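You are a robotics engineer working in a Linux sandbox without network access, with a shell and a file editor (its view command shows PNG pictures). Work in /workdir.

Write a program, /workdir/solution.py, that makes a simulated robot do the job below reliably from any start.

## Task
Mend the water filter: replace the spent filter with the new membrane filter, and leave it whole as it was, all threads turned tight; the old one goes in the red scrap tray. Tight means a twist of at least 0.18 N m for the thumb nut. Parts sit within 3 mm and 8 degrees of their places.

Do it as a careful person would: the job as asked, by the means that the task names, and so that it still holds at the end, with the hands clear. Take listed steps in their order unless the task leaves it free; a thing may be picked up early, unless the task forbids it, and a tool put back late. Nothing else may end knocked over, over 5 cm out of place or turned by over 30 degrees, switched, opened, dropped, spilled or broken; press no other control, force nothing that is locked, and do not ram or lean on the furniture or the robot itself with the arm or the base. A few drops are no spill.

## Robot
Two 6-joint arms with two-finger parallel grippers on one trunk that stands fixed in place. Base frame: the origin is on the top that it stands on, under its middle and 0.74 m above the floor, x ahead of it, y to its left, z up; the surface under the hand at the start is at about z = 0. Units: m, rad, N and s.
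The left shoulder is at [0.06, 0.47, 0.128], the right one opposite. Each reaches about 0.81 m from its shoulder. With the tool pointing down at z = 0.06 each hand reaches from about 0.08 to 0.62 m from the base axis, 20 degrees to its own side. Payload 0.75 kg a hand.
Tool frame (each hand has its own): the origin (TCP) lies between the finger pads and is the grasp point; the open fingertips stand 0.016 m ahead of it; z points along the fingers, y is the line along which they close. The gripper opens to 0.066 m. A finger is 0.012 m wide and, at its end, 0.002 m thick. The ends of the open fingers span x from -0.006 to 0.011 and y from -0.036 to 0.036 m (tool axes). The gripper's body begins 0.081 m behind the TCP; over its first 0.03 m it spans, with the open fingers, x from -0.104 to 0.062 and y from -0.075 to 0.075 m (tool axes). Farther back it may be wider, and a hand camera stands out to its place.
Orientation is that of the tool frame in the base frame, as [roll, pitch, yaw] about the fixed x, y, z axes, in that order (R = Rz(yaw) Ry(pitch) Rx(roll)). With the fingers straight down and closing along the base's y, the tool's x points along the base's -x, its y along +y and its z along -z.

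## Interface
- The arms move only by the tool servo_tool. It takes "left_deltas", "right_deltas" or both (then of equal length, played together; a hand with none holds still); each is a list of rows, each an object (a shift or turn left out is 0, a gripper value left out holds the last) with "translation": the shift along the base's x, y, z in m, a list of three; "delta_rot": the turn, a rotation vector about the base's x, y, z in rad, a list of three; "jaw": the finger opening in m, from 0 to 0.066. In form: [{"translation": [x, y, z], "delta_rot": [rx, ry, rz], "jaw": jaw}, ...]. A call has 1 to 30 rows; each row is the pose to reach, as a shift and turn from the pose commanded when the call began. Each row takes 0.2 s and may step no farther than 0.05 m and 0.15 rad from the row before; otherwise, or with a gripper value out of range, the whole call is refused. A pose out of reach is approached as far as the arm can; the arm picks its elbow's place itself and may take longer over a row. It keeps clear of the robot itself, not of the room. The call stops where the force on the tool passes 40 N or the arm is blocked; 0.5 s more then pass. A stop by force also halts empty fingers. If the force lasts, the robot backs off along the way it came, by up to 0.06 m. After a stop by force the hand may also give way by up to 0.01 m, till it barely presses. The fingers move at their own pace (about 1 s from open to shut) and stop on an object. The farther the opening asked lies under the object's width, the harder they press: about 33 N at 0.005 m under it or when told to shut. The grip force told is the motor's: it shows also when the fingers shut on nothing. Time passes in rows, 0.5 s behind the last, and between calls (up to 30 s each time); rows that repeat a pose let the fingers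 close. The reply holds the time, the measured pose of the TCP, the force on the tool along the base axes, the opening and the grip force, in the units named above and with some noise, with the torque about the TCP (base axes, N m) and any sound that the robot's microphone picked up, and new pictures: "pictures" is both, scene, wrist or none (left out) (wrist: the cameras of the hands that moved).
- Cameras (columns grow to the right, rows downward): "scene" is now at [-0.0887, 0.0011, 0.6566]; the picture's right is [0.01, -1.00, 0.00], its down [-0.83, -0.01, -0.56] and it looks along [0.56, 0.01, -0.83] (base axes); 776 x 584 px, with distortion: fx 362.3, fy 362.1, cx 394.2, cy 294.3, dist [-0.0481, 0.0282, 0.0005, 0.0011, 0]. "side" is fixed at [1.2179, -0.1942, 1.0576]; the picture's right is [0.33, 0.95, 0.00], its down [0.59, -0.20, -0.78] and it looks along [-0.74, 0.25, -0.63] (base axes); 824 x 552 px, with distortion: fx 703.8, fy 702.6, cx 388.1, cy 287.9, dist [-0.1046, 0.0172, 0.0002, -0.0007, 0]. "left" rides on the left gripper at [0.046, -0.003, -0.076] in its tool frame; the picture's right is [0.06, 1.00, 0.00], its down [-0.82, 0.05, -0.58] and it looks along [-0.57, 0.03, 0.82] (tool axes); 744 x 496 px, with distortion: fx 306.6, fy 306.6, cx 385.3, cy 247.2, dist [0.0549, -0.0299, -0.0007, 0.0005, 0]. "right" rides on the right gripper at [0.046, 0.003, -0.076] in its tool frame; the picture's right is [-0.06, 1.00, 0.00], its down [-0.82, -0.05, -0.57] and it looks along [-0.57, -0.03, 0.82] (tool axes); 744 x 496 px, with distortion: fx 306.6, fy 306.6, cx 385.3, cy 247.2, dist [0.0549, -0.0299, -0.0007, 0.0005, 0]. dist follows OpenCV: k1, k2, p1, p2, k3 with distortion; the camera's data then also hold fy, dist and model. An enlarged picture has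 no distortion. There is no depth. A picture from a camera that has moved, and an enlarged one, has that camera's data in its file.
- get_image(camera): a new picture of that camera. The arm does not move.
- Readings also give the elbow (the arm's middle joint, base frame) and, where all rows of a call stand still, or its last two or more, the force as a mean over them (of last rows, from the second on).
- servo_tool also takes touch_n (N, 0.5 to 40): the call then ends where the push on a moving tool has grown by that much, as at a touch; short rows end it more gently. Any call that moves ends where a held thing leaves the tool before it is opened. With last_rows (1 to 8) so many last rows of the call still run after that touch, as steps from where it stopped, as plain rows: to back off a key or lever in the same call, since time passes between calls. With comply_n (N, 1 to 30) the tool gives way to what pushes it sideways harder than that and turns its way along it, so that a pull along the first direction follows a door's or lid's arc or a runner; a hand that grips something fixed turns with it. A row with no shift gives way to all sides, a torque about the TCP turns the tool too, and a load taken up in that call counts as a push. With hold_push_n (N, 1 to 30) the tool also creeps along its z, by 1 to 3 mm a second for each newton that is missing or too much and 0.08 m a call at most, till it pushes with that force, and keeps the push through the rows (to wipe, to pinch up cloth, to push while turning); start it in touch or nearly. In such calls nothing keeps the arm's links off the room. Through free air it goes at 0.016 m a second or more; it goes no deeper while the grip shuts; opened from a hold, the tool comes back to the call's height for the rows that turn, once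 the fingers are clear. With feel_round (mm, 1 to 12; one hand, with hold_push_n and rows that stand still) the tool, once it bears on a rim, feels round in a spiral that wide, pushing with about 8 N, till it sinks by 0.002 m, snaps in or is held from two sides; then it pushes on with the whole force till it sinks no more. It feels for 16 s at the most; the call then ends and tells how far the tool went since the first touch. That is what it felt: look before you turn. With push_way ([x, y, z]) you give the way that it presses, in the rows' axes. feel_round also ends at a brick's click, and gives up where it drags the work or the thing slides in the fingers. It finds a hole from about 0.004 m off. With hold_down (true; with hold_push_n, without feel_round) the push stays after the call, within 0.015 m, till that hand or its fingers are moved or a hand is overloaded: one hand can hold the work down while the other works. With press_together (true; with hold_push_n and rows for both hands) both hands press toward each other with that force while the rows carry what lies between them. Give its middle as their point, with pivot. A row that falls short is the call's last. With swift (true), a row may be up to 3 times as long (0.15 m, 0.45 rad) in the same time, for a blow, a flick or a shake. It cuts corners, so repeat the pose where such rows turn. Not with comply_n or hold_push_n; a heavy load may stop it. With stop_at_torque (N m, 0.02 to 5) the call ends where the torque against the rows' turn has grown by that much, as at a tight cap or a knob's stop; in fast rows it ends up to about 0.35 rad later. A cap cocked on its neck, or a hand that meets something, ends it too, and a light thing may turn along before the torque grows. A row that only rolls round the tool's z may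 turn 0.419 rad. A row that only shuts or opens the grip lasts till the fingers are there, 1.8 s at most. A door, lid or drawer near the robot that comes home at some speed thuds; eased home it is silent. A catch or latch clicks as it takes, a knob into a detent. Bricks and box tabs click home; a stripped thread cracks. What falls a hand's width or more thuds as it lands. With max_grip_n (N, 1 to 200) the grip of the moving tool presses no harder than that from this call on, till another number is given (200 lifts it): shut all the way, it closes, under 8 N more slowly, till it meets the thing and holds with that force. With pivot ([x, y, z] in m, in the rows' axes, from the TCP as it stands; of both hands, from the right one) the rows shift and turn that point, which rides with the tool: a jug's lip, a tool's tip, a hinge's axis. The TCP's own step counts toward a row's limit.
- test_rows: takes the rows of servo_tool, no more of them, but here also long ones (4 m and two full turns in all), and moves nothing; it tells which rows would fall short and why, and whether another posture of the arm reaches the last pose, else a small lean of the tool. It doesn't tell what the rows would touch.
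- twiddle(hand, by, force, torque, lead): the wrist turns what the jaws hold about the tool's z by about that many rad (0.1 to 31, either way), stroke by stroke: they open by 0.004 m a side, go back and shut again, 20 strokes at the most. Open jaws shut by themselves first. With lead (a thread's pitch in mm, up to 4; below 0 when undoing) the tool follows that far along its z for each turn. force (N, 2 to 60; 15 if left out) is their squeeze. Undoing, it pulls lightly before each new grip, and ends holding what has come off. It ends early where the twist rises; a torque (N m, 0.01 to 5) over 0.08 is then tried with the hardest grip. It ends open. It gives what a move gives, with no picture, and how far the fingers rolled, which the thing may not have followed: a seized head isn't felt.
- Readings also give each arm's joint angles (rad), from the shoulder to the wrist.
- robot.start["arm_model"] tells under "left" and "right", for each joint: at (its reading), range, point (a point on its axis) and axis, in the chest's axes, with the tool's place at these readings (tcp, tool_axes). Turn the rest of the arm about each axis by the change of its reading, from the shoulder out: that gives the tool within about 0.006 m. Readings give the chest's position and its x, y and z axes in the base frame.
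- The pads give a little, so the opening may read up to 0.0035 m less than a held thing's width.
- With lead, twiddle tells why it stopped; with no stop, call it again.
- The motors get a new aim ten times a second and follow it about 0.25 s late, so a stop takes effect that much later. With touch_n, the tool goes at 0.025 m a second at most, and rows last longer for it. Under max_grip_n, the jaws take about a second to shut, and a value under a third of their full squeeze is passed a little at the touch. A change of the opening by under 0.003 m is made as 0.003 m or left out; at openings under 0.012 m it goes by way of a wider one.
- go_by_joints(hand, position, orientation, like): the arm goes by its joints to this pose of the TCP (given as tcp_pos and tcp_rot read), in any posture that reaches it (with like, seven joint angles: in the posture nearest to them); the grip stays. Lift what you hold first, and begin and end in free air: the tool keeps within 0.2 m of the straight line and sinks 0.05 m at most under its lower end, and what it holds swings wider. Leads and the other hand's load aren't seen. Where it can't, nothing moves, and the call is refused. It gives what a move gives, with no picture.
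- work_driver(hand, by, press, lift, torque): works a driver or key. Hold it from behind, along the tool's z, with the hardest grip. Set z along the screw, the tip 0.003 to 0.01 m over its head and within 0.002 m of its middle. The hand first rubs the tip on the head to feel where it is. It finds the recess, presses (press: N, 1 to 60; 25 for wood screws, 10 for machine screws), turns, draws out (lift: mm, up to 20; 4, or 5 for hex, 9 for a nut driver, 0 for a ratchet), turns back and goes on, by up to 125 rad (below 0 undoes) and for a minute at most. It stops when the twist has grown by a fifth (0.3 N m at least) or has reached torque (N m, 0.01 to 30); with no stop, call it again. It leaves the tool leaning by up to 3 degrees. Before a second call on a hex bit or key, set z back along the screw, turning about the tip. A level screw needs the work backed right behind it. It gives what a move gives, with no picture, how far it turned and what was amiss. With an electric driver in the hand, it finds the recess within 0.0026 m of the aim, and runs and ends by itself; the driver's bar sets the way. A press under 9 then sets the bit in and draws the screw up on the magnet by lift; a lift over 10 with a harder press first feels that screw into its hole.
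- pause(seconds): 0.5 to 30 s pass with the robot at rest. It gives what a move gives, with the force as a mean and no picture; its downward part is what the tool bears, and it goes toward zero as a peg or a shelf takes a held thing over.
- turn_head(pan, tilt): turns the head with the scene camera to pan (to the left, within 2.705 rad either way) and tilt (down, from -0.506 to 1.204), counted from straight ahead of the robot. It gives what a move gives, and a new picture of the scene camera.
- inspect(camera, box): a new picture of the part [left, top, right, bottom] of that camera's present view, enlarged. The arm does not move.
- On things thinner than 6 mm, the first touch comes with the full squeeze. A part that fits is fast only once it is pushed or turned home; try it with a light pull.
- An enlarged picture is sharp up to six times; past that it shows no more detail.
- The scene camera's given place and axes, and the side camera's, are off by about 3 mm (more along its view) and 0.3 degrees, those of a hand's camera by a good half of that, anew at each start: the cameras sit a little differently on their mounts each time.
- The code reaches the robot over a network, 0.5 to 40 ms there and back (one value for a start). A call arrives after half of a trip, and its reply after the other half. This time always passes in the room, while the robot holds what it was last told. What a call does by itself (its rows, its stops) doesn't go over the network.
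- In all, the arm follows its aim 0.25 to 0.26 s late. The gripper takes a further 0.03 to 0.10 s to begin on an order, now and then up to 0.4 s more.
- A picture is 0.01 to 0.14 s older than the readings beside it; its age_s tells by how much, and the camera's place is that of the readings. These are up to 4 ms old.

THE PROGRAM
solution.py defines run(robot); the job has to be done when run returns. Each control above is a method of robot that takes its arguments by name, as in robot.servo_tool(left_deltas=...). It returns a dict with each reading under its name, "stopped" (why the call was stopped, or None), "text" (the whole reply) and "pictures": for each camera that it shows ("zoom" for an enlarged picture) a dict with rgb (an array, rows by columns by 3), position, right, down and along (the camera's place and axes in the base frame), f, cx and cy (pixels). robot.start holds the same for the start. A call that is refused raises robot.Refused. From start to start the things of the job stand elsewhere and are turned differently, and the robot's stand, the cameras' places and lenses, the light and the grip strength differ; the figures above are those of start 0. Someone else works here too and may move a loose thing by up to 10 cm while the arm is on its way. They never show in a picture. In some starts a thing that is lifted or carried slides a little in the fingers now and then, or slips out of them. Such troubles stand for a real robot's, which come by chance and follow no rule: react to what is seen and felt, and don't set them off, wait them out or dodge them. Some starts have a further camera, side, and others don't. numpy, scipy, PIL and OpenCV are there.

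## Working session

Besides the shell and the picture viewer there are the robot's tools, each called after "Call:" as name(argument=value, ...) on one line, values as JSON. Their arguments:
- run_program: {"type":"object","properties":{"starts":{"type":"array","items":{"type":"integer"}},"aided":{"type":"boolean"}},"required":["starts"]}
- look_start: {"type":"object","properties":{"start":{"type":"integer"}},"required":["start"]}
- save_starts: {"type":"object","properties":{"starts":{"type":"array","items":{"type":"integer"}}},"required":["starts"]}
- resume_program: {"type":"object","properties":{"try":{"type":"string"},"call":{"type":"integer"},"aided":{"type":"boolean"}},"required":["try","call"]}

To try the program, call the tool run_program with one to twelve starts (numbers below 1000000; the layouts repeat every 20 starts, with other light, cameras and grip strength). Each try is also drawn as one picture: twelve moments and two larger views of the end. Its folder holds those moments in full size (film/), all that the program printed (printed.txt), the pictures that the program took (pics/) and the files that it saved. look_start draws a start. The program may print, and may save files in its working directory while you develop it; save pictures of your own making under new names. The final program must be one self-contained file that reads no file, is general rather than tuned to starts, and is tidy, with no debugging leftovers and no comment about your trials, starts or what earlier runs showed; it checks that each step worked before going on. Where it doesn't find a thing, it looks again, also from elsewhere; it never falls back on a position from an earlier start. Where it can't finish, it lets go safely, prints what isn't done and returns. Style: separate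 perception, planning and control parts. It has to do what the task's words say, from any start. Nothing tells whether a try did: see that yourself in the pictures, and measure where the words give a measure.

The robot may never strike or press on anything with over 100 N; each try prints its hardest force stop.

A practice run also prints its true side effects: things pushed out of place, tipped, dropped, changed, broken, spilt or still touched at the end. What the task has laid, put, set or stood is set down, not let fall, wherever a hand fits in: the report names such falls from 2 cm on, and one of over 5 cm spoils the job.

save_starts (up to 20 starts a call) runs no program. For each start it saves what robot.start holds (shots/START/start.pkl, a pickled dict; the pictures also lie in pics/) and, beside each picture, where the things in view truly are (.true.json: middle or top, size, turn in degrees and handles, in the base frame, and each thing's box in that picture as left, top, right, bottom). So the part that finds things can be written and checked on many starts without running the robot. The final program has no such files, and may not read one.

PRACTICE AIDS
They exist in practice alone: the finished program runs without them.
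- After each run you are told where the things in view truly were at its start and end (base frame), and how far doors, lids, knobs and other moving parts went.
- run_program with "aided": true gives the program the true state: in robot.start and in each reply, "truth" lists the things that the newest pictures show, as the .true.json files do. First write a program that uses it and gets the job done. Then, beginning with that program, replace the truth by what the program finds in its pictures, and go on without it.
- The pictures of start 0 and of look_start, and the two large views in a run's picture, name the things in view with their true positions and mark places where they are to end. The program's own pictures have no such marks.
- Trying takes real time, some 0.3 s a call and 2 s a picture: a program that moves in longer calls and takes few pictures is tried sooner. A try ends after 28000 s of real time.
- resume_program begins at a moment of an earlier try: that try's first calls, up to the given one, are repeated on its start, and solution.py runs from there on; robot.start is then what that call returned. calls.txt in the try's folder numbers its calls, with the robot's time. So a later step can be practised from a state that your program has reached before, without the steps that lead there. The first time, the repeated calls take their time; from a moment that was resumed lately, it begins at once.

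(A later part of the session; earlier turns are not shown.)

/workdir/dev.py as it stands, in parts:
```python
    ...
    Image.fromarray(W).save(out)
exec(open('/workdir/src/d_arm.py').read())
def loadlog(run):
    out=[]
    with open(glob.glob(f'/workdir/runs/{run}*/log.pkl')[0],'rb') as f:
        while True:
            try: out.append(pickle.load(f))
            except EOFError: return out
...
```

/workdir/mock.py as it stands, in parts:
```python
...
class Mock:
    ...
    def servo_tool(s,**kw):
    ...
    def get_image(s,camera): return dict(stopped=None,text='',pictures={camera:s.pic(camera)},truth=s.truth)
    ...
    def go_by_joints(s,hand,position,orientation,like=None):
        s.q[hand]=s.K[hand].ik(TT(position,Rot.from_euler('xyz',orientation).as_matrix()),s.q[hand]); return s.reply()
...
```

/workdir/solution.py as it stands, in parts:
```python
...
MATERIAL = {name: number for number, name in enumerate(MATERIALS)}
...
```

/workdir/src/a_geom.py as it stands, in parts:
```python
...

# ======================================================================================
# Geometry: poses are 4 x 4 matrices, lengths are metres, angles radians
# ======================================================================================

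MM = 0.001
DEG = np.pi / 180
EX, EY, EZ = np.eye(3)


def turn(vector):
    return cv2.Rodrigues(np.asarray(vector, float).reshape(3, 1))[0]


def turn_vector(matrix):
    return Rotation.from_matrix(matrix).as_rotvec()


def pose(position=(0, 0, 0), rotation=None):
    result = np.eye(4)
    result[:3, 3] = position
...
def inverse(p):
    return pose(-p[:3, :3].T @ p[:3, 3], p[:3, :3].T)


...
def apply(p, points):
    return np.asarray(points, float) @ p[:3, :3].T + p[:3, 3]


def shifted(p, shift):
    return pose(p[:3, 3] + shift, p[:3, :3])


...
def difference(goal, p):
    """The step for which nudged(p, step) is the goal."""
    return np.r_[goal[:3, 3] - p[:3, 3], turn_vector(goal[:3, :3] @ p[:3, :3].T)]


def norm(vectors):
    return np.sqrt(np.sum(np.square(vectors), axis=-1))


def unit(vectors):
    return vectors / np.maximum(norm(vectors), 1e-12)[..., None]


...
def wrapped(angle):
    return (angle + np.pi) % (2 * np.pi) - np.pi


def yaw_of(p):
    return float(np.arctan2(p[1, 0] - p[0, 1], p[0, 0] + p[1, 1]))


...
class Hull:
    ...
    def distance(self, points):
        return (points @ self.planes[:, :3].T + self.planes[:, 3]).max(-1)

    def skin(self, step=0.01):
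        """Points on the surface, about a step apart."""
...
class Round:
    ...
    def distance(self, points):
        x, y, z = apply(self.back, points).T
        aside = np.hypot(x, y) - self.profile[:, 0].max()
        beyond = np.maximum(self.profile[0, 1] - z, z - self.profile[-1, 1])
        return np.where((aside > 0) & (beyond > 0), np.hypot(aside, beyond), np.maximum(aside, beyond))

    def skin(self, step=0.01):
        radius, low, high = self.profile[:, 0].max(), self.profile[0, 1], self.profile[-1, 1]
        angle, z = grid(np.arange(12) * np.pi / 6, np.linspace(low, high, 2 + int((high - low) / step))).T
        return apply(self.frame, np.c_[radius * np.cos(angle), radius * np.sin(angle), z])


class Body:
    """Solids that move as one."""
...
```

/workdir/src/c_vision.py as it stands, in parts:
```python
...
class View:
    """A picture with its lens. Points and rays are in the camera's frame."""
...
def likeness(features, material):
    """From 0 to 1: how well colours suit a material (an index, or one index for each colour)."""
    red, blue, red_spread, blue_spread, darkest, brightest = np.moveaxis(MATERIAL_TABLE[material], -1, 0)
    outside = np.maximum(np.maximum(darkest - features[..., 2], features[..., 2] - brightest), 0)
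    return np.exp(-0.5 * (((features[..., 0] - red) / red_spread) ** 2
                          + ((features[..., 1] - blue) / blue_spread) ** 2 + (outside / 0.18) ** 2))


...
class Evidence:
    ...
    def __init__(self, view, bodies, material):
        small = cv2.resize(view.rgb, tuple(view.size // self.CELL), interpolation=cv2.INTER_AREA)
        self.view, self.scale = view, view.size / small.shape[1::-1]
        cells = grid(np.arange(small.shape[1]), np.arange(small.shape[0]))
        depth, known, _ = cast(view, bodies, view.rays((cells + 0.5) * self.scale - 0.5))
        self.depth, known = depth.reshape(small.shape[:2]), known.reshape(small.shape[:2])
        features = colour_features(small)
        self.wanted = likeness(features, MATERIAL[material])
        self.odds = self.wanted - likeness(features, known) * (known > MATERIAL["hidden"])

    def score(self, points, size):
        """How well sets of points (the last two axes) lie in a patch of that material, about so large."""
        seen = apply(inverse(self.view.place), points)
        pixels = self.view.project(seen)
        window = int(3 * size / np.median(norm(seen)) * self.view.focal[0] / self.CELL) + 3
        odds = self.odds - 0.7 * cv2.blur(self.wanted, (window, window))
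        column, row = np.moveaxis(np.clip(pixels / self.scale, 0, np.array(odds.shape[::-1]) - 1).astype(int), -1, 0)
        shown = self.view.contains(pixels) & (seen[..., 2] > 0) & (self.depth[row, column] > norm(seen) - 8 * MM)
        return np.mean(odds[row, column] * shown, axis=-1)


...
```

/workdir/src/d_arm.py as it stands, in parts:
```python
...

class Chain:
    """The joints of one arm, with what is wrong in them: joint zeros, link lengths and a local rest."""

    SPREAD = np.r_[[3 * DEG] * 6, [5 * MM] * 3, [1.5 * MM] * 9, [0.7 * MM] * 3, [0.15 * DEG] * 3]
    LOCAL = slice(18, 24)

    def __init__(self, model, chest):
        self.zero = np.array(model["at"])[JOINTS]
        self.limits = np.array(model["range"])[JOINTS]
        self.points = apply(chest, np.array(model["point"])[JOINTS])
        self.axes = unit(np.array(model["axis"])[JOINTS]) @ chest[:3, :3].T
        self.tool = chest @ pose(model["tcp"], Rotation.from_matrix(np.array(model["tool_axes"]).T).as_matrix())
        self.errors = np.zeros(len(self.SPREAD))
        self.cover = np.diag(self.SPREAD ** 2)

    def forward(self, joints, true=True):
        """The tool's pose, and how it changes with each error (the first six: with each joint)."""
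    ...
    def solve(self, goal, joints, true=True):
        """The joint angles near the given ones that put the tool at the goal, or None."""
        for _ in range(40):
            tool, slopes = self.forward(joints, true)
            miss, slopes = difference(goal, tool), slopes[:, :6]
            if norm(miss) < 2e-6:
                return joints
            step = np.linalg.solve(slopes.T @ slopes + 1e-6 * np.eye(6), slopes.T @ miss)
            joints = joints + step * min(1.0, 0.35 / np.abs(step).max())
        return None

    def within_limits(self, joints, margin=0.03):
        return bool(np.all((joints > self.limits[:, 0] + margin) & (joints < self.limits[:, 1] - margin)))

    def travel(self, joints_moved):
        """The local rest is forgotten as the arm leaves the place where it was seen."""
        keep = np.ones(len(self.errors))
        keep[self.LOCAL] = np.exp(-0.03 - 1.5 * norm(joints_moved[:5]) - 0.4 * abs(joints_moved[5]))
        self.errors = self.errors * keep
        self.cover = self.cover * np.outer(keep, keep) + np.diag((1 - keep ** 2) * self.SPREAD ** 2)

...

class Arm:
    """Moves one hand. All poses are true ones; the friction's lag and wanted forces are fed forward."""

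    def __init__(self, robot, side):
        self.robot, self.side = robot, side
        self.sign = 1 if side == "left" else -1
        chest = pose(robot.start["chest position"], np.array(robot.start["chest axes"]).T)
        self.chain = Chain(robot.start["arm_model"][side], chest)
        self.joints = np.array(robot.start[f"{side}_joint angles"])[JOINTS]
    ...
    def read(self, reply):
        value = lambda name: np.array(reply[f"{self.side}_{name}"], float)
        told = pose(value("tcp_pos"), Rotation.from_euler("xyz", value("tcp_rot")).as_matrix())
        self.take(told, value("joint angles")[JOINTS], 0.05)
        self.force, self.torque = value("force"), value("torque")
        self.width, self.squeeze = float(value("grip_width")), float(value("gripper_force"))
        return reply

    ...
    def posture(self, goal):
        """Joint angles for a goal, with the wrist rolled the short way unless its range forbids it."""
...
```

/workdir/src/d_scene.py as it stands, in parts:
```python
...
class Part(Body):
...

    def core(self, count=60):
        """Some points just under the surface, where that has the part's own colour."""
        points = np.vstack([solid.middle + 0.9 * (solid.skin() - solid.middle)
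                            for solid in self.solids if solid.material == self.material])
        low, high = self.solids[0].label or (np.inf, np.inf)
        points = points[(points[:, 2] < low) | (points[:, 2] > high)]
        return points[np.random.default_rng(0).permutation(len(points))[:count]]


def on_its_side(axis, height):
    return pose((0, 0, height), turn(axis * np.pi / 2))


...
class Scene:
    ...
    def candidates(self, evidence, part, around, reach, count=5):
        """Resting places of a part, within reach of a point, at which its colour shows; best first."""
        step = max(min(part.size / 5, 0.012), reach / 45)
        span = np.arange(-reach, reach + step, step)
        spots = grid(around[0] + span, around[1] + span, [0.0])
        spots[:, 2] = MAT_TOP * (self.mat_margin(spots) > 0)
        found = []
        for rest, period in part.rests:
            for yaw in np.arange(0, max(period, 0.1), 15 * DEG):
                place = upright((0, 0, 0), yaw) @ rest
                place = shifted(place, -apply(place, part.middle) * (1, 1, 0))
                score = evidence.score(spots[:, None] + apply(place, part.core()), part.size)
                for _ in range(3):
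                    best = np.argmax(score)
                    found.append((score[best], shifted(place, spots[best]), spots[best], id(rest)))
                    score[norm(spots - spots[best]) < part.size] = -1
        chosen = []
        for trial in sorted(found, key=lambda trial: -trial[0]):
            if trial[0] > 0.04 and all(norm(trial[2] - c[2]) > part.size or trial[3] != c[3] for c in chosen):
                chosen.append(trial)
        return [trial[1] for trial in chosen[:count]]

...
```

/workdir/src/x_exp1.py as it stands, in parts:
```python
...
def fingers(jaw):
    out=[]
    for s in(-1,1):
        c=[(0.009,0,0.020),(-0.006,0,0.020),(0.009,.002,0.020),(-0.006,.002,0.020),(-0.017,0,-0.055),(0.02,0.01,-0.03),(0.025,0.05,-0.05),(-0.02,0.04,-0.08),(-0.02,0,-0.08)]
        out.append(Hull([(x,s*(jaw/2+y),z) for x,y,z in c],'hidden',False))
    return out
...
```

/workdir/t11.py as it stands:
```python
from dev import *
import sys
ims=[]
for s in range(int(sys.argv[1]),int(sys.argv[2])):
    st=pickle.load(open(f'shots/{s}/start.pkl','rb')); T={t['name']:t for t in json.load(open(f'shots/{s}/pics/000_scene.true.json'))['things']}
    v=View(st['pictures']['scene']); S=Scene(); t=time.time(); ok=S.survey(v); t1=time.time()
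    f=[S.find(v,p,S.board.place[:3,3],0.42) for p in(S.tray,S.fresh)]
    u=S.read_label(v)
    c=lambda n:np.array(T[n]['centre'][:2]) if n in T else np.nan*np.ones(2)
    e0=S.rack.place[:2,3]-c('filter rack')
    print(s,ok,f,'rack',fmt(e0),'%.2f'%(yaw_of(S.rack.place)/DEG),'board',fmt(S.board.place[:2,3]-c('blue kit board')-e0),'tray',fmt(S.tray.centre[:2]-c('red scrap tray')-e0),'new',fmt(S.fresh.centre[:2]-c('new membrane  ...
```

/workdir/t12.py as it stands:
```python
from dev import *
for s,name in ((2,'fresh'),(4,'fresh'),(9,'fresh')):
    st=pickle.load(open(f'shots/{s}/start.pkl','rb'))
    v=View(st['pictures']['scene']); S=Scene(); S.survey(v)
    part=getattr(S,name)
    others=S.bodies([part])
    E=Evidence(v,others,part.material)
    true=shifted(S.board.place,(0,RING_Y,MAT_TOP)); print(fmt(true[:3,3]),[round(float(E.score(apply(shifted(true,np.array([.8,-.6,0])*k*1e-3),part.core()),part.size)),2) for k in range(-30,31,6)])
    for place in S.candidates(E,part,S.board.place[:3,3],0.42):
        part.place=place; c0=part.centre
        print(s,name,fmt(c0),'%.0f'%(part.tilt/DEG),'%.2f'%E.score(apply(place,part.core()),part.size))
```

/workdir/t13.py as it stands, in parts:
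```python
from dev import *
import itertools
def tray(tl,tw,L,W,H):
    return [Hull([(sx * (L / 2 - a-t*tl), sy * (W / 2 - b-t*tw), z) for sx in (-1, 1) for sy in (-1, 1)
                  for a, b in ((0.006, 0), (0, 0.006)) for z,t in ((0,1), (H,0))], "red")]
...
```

```bash
cd /workdir; export OMP_NUM_THREADS=1; python3 - <<'E'
p='src/c_vision.py'; s=open(p).read()
s=s.replace('''        self.wanted = likeness(features, MATERIAL[material])
        self.odds = self.wanted - likeness(features, known) * (known > MATERIAL["hidden"])

    def score(self, points, size):
        """How well sets of points (the last two axes) lie in a patch of that material, about so large."""
''','''        self.wanted = np.minimum(3 * likeness(features, MATERIAL[material]), 1)
        self.odds = self.wanted - likeness(features, known) * (known > MATERIAL["hidden"]) * self.wanted

    def score(self, points, normals, size):
        """How well sets of surface points (the last two axes) lie in a patch of that material, about so large."""
        facing = np.sum((self.view.place[:3, 3] - points) * normals, axis=-1) > 0
''')
s=s.replace("        return np.mean(odds[row, column] * shown, axis=-1)","        return np.sum(odds[row, column] * shown * facing, axis=-1) / (1 + np.sum(facing, axis=-1))")
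open(p,'w').write(s)
p='src/d_scene.py'; s=open(p).read()
a=s.index('    def core(self'); b=s.index('def on_its_side')
s=s[:a]+'''    def core(self, count=100):
        """Some points just under the surface where that has the part's own colour, and its normals there."""
        points = np.vstack([solid.skin() for solid in self.solids if solid.material == self.material])
        low, high = self.solids[0].label or (np.inf, np.inf)
        points = points[(points[:, 2] < low) | (points[:, 2] > high)]
        points = points[np.random.default_rng(0).permutation(len(points))[:count]]
        body = Body(self.name, self.solids)
        normals = unit(np.array([body.distance(points + MM * axis) - body.distance(points - MM * axis)
                                 for axis in np.eye(3)]).T)
        return points - 2 * MM * normals, normals


'''+s[b:]
s=s.replace('''        found = []
        for rest, period in part.rests:''','''        found = []
        points, normals = part.core()
        for rest, period in part.rests:''')
s=s.replace("evidence.score(spots[:, None] + apply(place, part.core()), part.size)","evidence.score(spots[:, None] + apply(place, points), normals @ place[:3, :3].T, part.size)")
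open(p,'w').write(s)
p='t12.py'; s=open(p).read()
s=s.replace("apply(shifted(true,np.array([.8,-.6,0])*k*1e-3),part.core())","apply(shifted(true,np.array([.8,-.6,0])*k*1e-3),part.core()[0]),part.core()[1]").replace("apply(place,part.core())","apply(place,part.core()[0]),part.core()[1]@place[:3,:3].T")
open(p,'w').write(s)
E
python3 t12.py; (python3 t11.py 0 10 > v/o1.txt & python3 t11.py 10 20 > v/o2.txt; wait); cat v/o1.txt v/o2.txt | cut -c1-170
```

```text
[315.7 -265.4 9.0] [0.05, 0.19, 0.32, 0.46, 0.55, 0.5, 0.46, 0.35, 0.27, 0.16, 0.12]
2 fresh [308.5 -262.0 83.5] 0 0.56
2 fresh [327.7 -262.0 33.0] 90 0.52
2 fresh [375.7 -358.0 24.0] 90 0.43
2 fresh [404.5 -319.6 33.0] 90 0.41
2 fresh [385.3 -310.0 83.5] 0 0.40
[312.1 -320.4 9.0] [0.17, 0.25, 0.35, 0.51, 0.53, 0.54, 0.49, 0.39, 0.34, 0.29, 0.23]
4 fresh [314.5 -326.6 33.0] 90 0.54
4 fresh [304.9 -317.0 83.5] 0 0.51
4 fresh [420.1 -393.8 33.0] 90 0.48
4 fresh [352.9 -422.6 24.0] 90 0.46
4 fresh [410.5 -326.6 33.0] 90 0.43
[307.8 -262.8 9.0] [0.1, 0.12, 0.26, 0.42, 0.54, 0.56, 0.46, 0.43, 0.35, 0.26, 0.24]
9 fresh [310.2 -269.0 33.0] 90 0.51
9 fresh [310.2 -269.0 83.5] 0 0.50
9 fresh [396.6 -336.2 33.0] 90 0.48
9 fresh [348.6 -355.4 24.0] 90 0.46
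9 fresh [406.2 -269.0 33.0] 90 0.42
0 True [True, True] rack [2.1 1.4] -0.14 board [0.3 0.4] tray [0.2 -0.3] new [-0.4 0.3] tilt 0 label -4 +-4 ['wh', 'bl', 'br', 'gr'] 0.2 4.6
1 True [True, True] rack [0.0 1.5] -0.15 board [0.3 0.3] tray [-0.5 -0.4] new [-0.6 0.3] tilt 0 label -8 +-42 ['wh', 'bl', 'br', 'gr'] 0.2 4.4
2 True [True, True] rack [5.1 0.2] 0.23 board [0.6 -0.4] tray [-1.2 -1.3] new [1.0 -0.4] tilt 0 label -42 +-24 ['wh', 'bl', 'br', 'gr'] 0.2 4.4
3 True [True, True] rack [0.9 -0.1] 0.03 board [0.3 0.1] tray [-0.0 -0.8] new [-0.4 0.1] tilt 0 label -42 +-34 ['wh', 'bl', 'br', 'gr'] 0.2 4.5
4 True [True, True] rack [1.6 -4.9] -0.14 board [0.5 -0.3] tray [1.4 -1.6] new [-0.6 0.1] tilt 0 label -6 +-4 ['wh', 'bl', 'br', 'gr'] 0.2 4.4
5 True [True, True] rack [-4.1 -1.1] 0.08 board [-0.3 0.2] tray [-0.2 -0.2] new [-0.2 -0.1] tilt 0 label -6 +-4 ['wh', 'bl', 'br', 'gr'] 0.2 4.6
6 True [True, True] rack [4.8 1.1] 0.29 board [0.4 0.1] tray [-1.2 -0.8] new [1.1 0.1] tilt 0 label -5 +-4 ['wh', 'bl', 'br', 'gr'] 0.2 4.6
7 True [True, True] rack [1.9 0.7] 0.29 board [0.3 -0.2] tray [-0.8 -1.1] new [0.9 0.2] tilt 0 label -6 +-4 ['wh', 'bl', 'br', 'gr'] 0.2 4.4
8 True [True, True] rack [5.2 -0.5] 0.03 board [0.6 -0.2] tray [-0.0 -0.5] new [0.2 -0.0] tilt 0 label -1 +-2 ['wh', 'bl', 'br', 'gr'] 0.2 4.9
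9 True [True, True] rack [-1.8 2.5] 0.05 board [-0.4 -0.1] tray [-0.0 -0.4] new [-0.3 0.1] tilt 0 label -4 +-4 ['wh', 'bl', 'br', 'gr'] 0.2 5.0
10 True [True, True] rack [3.5 -0.6] -0.22 board [-0.0 0.7] tray [1.0 -0.3] new [-1.3 0.7] tilt 0 label -2 +-4 ['wh', 'bl', 'br', 'gr'] 0.2 4.7
11 True [True, True] rack [-0.6 -1.0] -0.30 board [0.2 0.2] tray [1.1 -0.5] new [-0.9 -0.4] tilt 0 label -3 +-2 ['wh', 'bl', 'br', 'gr'] 0.2 4.5
12 True [True, True] rack [4.7 3.4] -0.09 board [0.6 0.2] tray [0.5 -0.5] new [-0.6 0.4] tilt 0 label -6 +-4 ['wh', 'bl', 'br', 'gr'] 0.2 4.5
13 True [True, True] rack [-2.7 -1.1] -0.18 board [-0.0 0.1] tray [1.1 -0.1] new [-1.3 0.0] tilt 0 label -5 +-2 ['wh', 'bl', 'br', 'gr'] 0.2 4.7
14 True [True, True] rack [-2.2 -3.0] -0.23 board [0.2 0.1] tray [0.1 -0.4] new [-1.0 0.1] tilt 0 label -9 +-40 ['wh', 'bl', 'br', 'gr'] 0.2 4.6
15 True [True, True] rack [-2.6 4.5] 0.19 board [0.2 0.1] tray [-0.4 -0.7] new [0.7 0.1] tilt 0 label -5 +-4 ['wh', 'bl', 'br', 'gr'] 0.2 4.7
16 True [True, True] rack [3.4 -0.5] 0.13 board [-0.0 -0.1] tray [-1.2 -0.9] new [0.2 -0.3] tilt 0 label -0 +-2 ['wh', 'bl', 'br', 'gr'] 0.2 4.8
17 True [True, True] rack [-0.9 1.4] -0.18 board [-0.2 0.4] tray [0.4 0.7] new [-0.7 -0.3] tilt 0 label -12 +-72 ['wh', 'bl', 'br', 'gr'] 0.2 4.7
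18 True [True, True] rack [-2.1 -4.7] -0.29 board [-0.1 0.1] tray [1.2 0.0] new [-1.9 0.3] tilt 0 label -4 +-4 ['wh', 'bl', 'br', 'gr'] 0.2 4.7
19 True [True, True] rack [-0.2 -3.8] -0.21 board [-0.2 -0.1] tray [0.7 -0.5] new [-0.9 -0.0] tilt 0 label -1 +-2 ['wh', 'bl', 'br', 'gr'] 0.2 4.8
```

```bash
cd /workdir; python3 - <<'E'
s=open('src/d_arm.py').read()
a=s.index('class Chain:'); b=s.index('class Arm:')
chain=s[a:b]
chain=chain.replace('''    def within_limits(self, joints, margin=0.03):
        return bool(np.all((joints > self.limits[:, 0] + margin) & (joints < self.limits[:, 1] - margin)))
''','''    def posture(self, goal, near=None):
        """Comfortable joint angles for a goal, or None."""
        if near is None:
            azimuth = np.arctan2(*(goal[:3, 3] - self.points[BASE])[1::-1])
            heading = np.arctan2(-goal[0, 1], goal[1, 1])
            near = np.array([-self.sign * azimuth, 0.3, 1.1, 0, 1.5, self.sign * wrapped(heading - azimuth)])
        joints = self.solve(goal, near)
        if joints is None or joints[ELBOW] < LEAST_ELBOW or joints[WRIST] < LEAST_WRIST:
            return None
        return joints if np.all(np.abs(joints - self.limits.mean(axis=1)) < np.ptp(self.limits, axis=1) / 2 - 0.05) else None

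    def line(self, start, joints, goal, count):
        """Poses and joint angles along a straight line, eased in and out; None if out of reach."""
        last = self.posture(goal, joints if norm(difference(goal, start)[3:]) < 0.5 else None)
        last = self.posture(goal) if last is None else last
        if last is None:
            return None
        spin = self.sign * (last[ROLL] - joints[ROLL] - last[BASE] + joints[BASE])
        spin += wrapped(yaw_of(goal[:3, :3] @ start[:3, :3].T) - spin)
        tip = turn_vector(turn(-EZ * spin) @ goal[:3, :3] @ start[:3, :3].T)
        path = []
        for share in np.sin(np.linspace(0, np.pi / 2, count + 1)[1:]) ** 2:
            tool = pose(start[:3, 3] + share * (goal - start)[:3, 3],
                        turn(EZ * spin * share) @ turn(tip * share) @ start[:3, :3])
            found = self.solve(tool, path[-1][1] if path else joints)
            if found is None or np.any((found < self.limits[:, 0]) | (found > self.limits[:, 1])):
                return None
            path.append((tool, found))
        return path
''')
chain=chain.replace('''    def __init__(self, model, chest):
''','''    def __init__(self, model, chest, sign):
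        self.sign = sign
''')
chain=chain.replace("for _ in range(40):","for _ in range(25):")
head='''

# ======================================================================================
# Control: the soft arms. Their readings are corrected by what the hand cameras show
# ======================================================================================

JOINTS = [0, 1, 3, 4, 5, 6]
BASE, SHOULDER, ELBOW, FOREARM, WRIST, ROLL = range(6)
STIFFNESS = np.array([45.0, 125.0, 225.0, 10.0, 37.0, 10.0])
LEAST_ELBOW, LEAST_WRIST, ROLL_RANGE = 0.3, 0.35, 2.9
WIDE_OPEN, FULL_GRIP = 0.066, 200.0
ROW_TIME, MOST_ROWS = 0.2, 30


class Trouble(Exception):
    """A step that did not work."""


'''
arm='''class Lag:
    """How far the joints stay behind their aims: by a sag under load, and by friction against their way."""

    SAG = np.array([0, 0.049, 0.018, 0, 0, 0])
    FRICTION = np.array([2.5, 17.5, 4.7, 1.7, 3.3, 3.0]) * 1e-3
    SCATTER = np.array([1.5, 2.0, 3.0, 2.2, 2.3, 2.4]) * 1e-3
    DRIFT = np.array([0.1, 1.0, 0.5, 0.5, 0.5, 0.2]) * 1e-3

    def __init__(self):
        self.bias, self.friction = np.zeros(6), self.FRICTION.copy()
        self.cover = np.array([np.diag([4 * drift, 0.25 * friction]) ** 2
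                               for drift, friction in zip(self.DRIFT, self.FRICTION)])

    def expected(self, slopes, way):
        return self.SAG * slopes[2, :6] + self.bias + self.friction * way

    def new_load(self):
        self.cover[:, 0, 0] += (5 * self.DRIFT) ** 2

    def learn(self, way, surprise):
        """Takes in by how much the joints that moved stayed further behind than expected."""
        for joint in np.flatnonzero((way != 0) & (np.abs(surprise) < 0.03)):
            cover = self.cover[joint] + np.diag([self.DRIFT[joint], 0.03 * self.FRICTION[joint]]) ** 2
            row = np.array([1, way[joint]])
            gain = cover @ row / (row @ cover @ row + self.SCATTER[joint] ** 2)
            self.bias[joint] += gain[0] * surprise[joint]
            self.friction[joint] = max(self.friction[joint] + gain[1] * surprise[joint], 0)
            self.cover[joint] = cover - np.outer(gain, row @ cover)


class Arm:
    """Moves one hand. Poses are true ones; the joints' lag and wanted forces are fed forward."""

    def __init__(self, robot, side):
        self.robot, self.side = robot, side
        self.sign = 1 if side == "left" else -1
        chest = pose(robot.start["chest position"], np.array(robot.start["chest axes"]).T)
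        self.chain = Chain(robot.start["arm_model"][side], chest, self.sign)
        self.lag = Lag()
        self.joints = np.array(robot.start[f"{side}_joint angles"])[JOINTS]
        self.read(robot.start)
        self.aim = self.joints.copy()
        self.told_mount = inverse(self.told(self.joints)) @ View(robot.start["pictures"][side]).told

    @property
    def pose(self):
        return self.chain.forward(self.joints)[0]

    def told(self, joints):
        return self.chain.forward(joints, true=False)[0]

    def read(self, reply):
        value = lambda name: np.array(reply[f"{self.side}_{name}"], float)
        told = pose(value("tcp_pos"), Rotation.from_euler("xyz", value("tcp_rot")).as_matrix())
        self.take(told, value("joint angles")[JOINTS], 0.05)
        self.force, self.torque = value("force"), value("torque")
        self.width = float(value("grip_width"))
        self.stopped = reply.get("stopped")
        self.heard = reply.get("text", "").partition("heard")[2].partition("\\n")[0]
        if self.stopped:
            self.aim = self.joints.copy()

    def take(self, told, joints, trust):
        """Sets the joint angles from a told pose; the angles given count as much as 'trust' says."""
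        tool, slopes = self.chain.forward(joints, true=False)
        weights = np.r_[1, 1, 1, 0.15, 0.15, 0.15]
        slopes = slopes[:, :6] * weights[:, None]
        miss = difference(told, tool) * weights
        joints = joints + np.linalg.solve(slopes.T @ slopes + trust ** 2 * np.eye(6), slopes.T @ miss)
        self.chain.travel(joints - self.joints)
        self.joints = joints

    def picture(self):
        view = View(self.robot.get_image(camera=self.side)["pictures"][self.side])
        self.take(view.told @ inverse(self.told_mount), self.joints, 0.005)
        return view

    def aim_for(self, joints, way=0.0):
        return joints + self.lag.expected(self.chain.forward(joints)[1], way)

    def anchor(self):
        """Gives the motors a known aim, from which all later rows count. The hand must be in free air."""
        aim = self.aim_for(self.joints)
        told = self.told(aim)
        self.read(self.robot.go_by_joints(hand=self.side, position=told[:3, 3].tolist(),
                                          orientation=Rotation.from_matrix(told[:3, :3]).as_euler("xyz").tolist()))
        self.aim = self.aim if self.stopped else aim

    def play(self, aims, jaw=None, **options):
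        """Sends joint aims to the motors as rows of tool poses, in steps that the rows allow."""
        steps = []
        for last, aim in zip([self.aim] + aims, aims):
            step = difference(self.told(aim), self.told(last))
            if np.abs(aim - last)[:ROLL].max() < 1e-9:
                count = abs(aim - last)[ROLL] / 0.41
            else:
                count = max(norm(step[:3]) / 0.045, norm(step[3:]) / 0.135, abs(aim - last)[ROLL] / 0.2)
            count = max(int(np.ceil(count)), 1)
            steps += [last + (aim - last) * (k + 1) / count for k in range(count)]
        for batch in np.array_split(steps, -(-len(steps) // MOST_ROWS)):
            base = self.told(self.aim)
            rows = [difference(self.told(aim), base) for aim in batch]
            rows = [{"translation": row[:3].tolist(), "delta_rot": row[3:].tolist()} for row in rows]
            if jaw is not None:
                rows[0]["jaw"] = float(np.clip(jaw, 0, WIDE_OPEN))
            reply = self.robot.servo_tool(**{f"{self.side}_deltas": rows}, **options)
            self.aim = batch[-1]
            self.read(reply)
            if self.stopped:
                return

    def follow(self, path, jaw=None, free=True):
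        """Runs through joint angles; each aim leads by the friction of the joints that move."""
        aims, reached, way = [], self.joints, np.zeros(6)
        for joints in path:
            moving = np.abs(joints - reached) > 6e-4
            way = np.where(moving, np.sign(joints - reached), way)
            reached = np.where(moving, joints, reached)
            aims.append(self.aim_for(reached, way))
        before = self.joints
        self.play(aims + aims[-1:], jaw)
        if free and not self.stopped:
            self.lag.learn(way * (np.abs(self.joints - before) > 1.5e-3), reached - self.joints)

    def path_to(self, goal, speed, start=None):
        """Poses and joint angles, one for each row, along a straight line from (pose, joints) to the goal."""
        tool, joints = start or (self.pose, self.joints)
        last = self.chain.posture(goal)
        swing = max(norm(difference(goal, tool)[3:]), 0 if last is None else abs(last - joints)[ROLL])
        count = int(np.ceil(max(norm((goal - tool)[:3, 3]) / (speed * ROW_TIME), swing / 0.1, 1)))
        return self.chain.line(tool, joints, goal, count + (count > 1))

    def move(self, goal, speed=0.05, jaw=None, free=True):
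        path = self.path_to(goal, speed)
        if path is None:
            raise Trouble(f"the {self.side} hand cannot reach {goal[:3, 3].round(3)}")
        self.follow([joints for _, joints in path], jaw, free)

    def miss(self, goal, point, tolerance):
        """How far a point of the tool and its axes are from the goal, in tolerances, and the slopes of that."""
        tool, slopes = self.chain.forward(self.joints)
        slopes = slopes[:, :6].copy()
        slopes[:3] += np.cross(slopes[3:].T, tool[:3, :3] @ point).T
        return difference(goal @ pose(point), tool @ pose(point)) / tolerance, slopes / tolerance[:, None]

    def settle(self, goal, point, tolerance, tries=6):
        """Small corrections, by as few joints as will do, till a point of the tool is where the goal has it.
        Tells whether it already was."""
        for attempt in range(tries):
            miss, slopes = self.miss(goal, point, tolerance)
            if max(norm(miss[:2]), abs(miss[2]), norm(miss[3:5]), abs(miss[5])) < 1:
                return attempt == 0
            choices = []
            for used in itertools.product((0, 1), repeat=6):
                columns = slopes * used
                step = np.linalg.solve(columns.T @ columns + np.eye(6) / 0.05 ** 2, columns.T @ miss)
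                scatter = np.sum((columns * Lag.SCATTER) ** 2)
                choices.append((norm(miss - columns @ step) ** 2 + 0.5 * scatter + 1e3 * (not any(used)), step))
            self.follow([self.joints + min(choices, key=lambda choice: choice[0])[1]])
        return False

    def pushing(self, force):
        """The aim at which the tool pushes with this force. The shoulder drives and the other joints brace."""
        strain = self.chain.forward(self.joints)[1][:3, :6].T @ force / STIFFNESS
        return self.aim_for(self.joints, np.eye(6)[SHOULDER] * np.sign(strain)) + strain

    def push(self, force, rows=2):
        """Builds up a force. Where nothing resists, the tool moves on by about 2 mm for each newton."""
        start, aim = self.pushing(force * 1e-3), self.pushing(force)
        self.play([start + (aim - start) * (k + 1) / rows for k in range(rows)] + [aim])

    def grip(self, width, squeeze=FULL_GRIP):
        """Takes the strain off the joints and moves the fingers."""
        rest = self.aim_for(self.joints)
        if np.abs(rest - self.aim).max() > 2e-3:
            self.play([rest])
        self.play([self.aim], width, max_grip_n=squeeze)

    def roll(self, angle, force=np.zeros(3), **options):
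        """Turns the last joint alone to this angle, while the tool pushes with a force."""
        start = self.pushing(force)
        self.play([start, np.r_[start[:ROLL], angle]], **options)


def pointing_down(heading):
    """A tool rotation with the fingers straight down. At heading 0 the hand's camera looks ahead."""
    return turn(EZ * heading) @ np.diag([-1.0, 1.0, -1.0])

'''
open('src/e_arm.py','w').write(head+chain+arm)
g=open('src/a_geom.py').read()
if 'import itertools' not in g: open('src/a_geom.py','w').write('import itertools\n\n'+g)
E
mv src/d_arm.py src/x_exp1.py src/x_exp2.py src_old/ -f; sed -i 's#src/d_arm.py#src/e_arm.py#' dev.py
grep -h "heard" runs/005_start0/printed.txt | head -3; python3 - <<'E'
exec(open('/workdir/dev.py').read())
for n,tag,name,kw,r in loadlog('005_start0'):
    if 'heard' in r.get('text',''): print(r['text'],list(r)); break
E
```

```text
   #27 servo_tool: None ['heard: pop']
clock: 22.1
left_tcp_pos: [0.2651, 0.2467, 0.2833]
left_tcp_rot: [-3.133, 0.002, 3.137]
left_force: [3.4, -3.1, 1.1]
left_torque: [0.03, 0.05, 0.06]
left_grip_width: 0.066
left_gripper_force: 0.2
left_joint angles: [0.824, -0.178, 0.0, 1.583, 0.005, 1.728, 0.819]
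left_elbow: [0.0641, 0.4659, 0.4341]
right_tcp_pos: [0.3205, -0.0617, 0.1841]
right_tcp_rot: [-3.072, -0.014, -1.52]
right_force: [-1.8, -3.3, -7.8]
right_torque: [0.2, -0.2, 0.0]
right_grip_width: 0.01
right_gripper_force: 33.0
right_joint angles: [1.03, 0.428, 0.0, 1.119, -0.066, 1.567, -0.593]
right_elbow: [0.1521, -0.3171, 0.3759]
right joints allow a turn about the tool's z of: [3.665, -2.443]
chest position: [-0.0001, 0.0001, 0.1279]
chest axes: [[1.0, 0.0, 0.0], [0.0, 1.0, 0.0], [0.0, 0.0, 1.0]]
head pan, tilt: [0.016, 0.974]
heard: pop ['stopped', 'text', 'clock', 'left_tcp_pos', 'left_tcp_rot', 'left_force', 'left_torque', 'left_grip_width', 'left_gripper_force', 'left_joint angles', 'left_elbow', 'right_tcp_pos', 'right_tcp_rot', 'right_force', 'right_torque', 'right_grip_width', 'right_gripper_force', 'right_joint angles', 'right_elbow', "right joints allow a turn about the tool's z of", 'chest position', 'chest axes', 'head pan, tilt', 'heard', 'truth', 'pictures']
```

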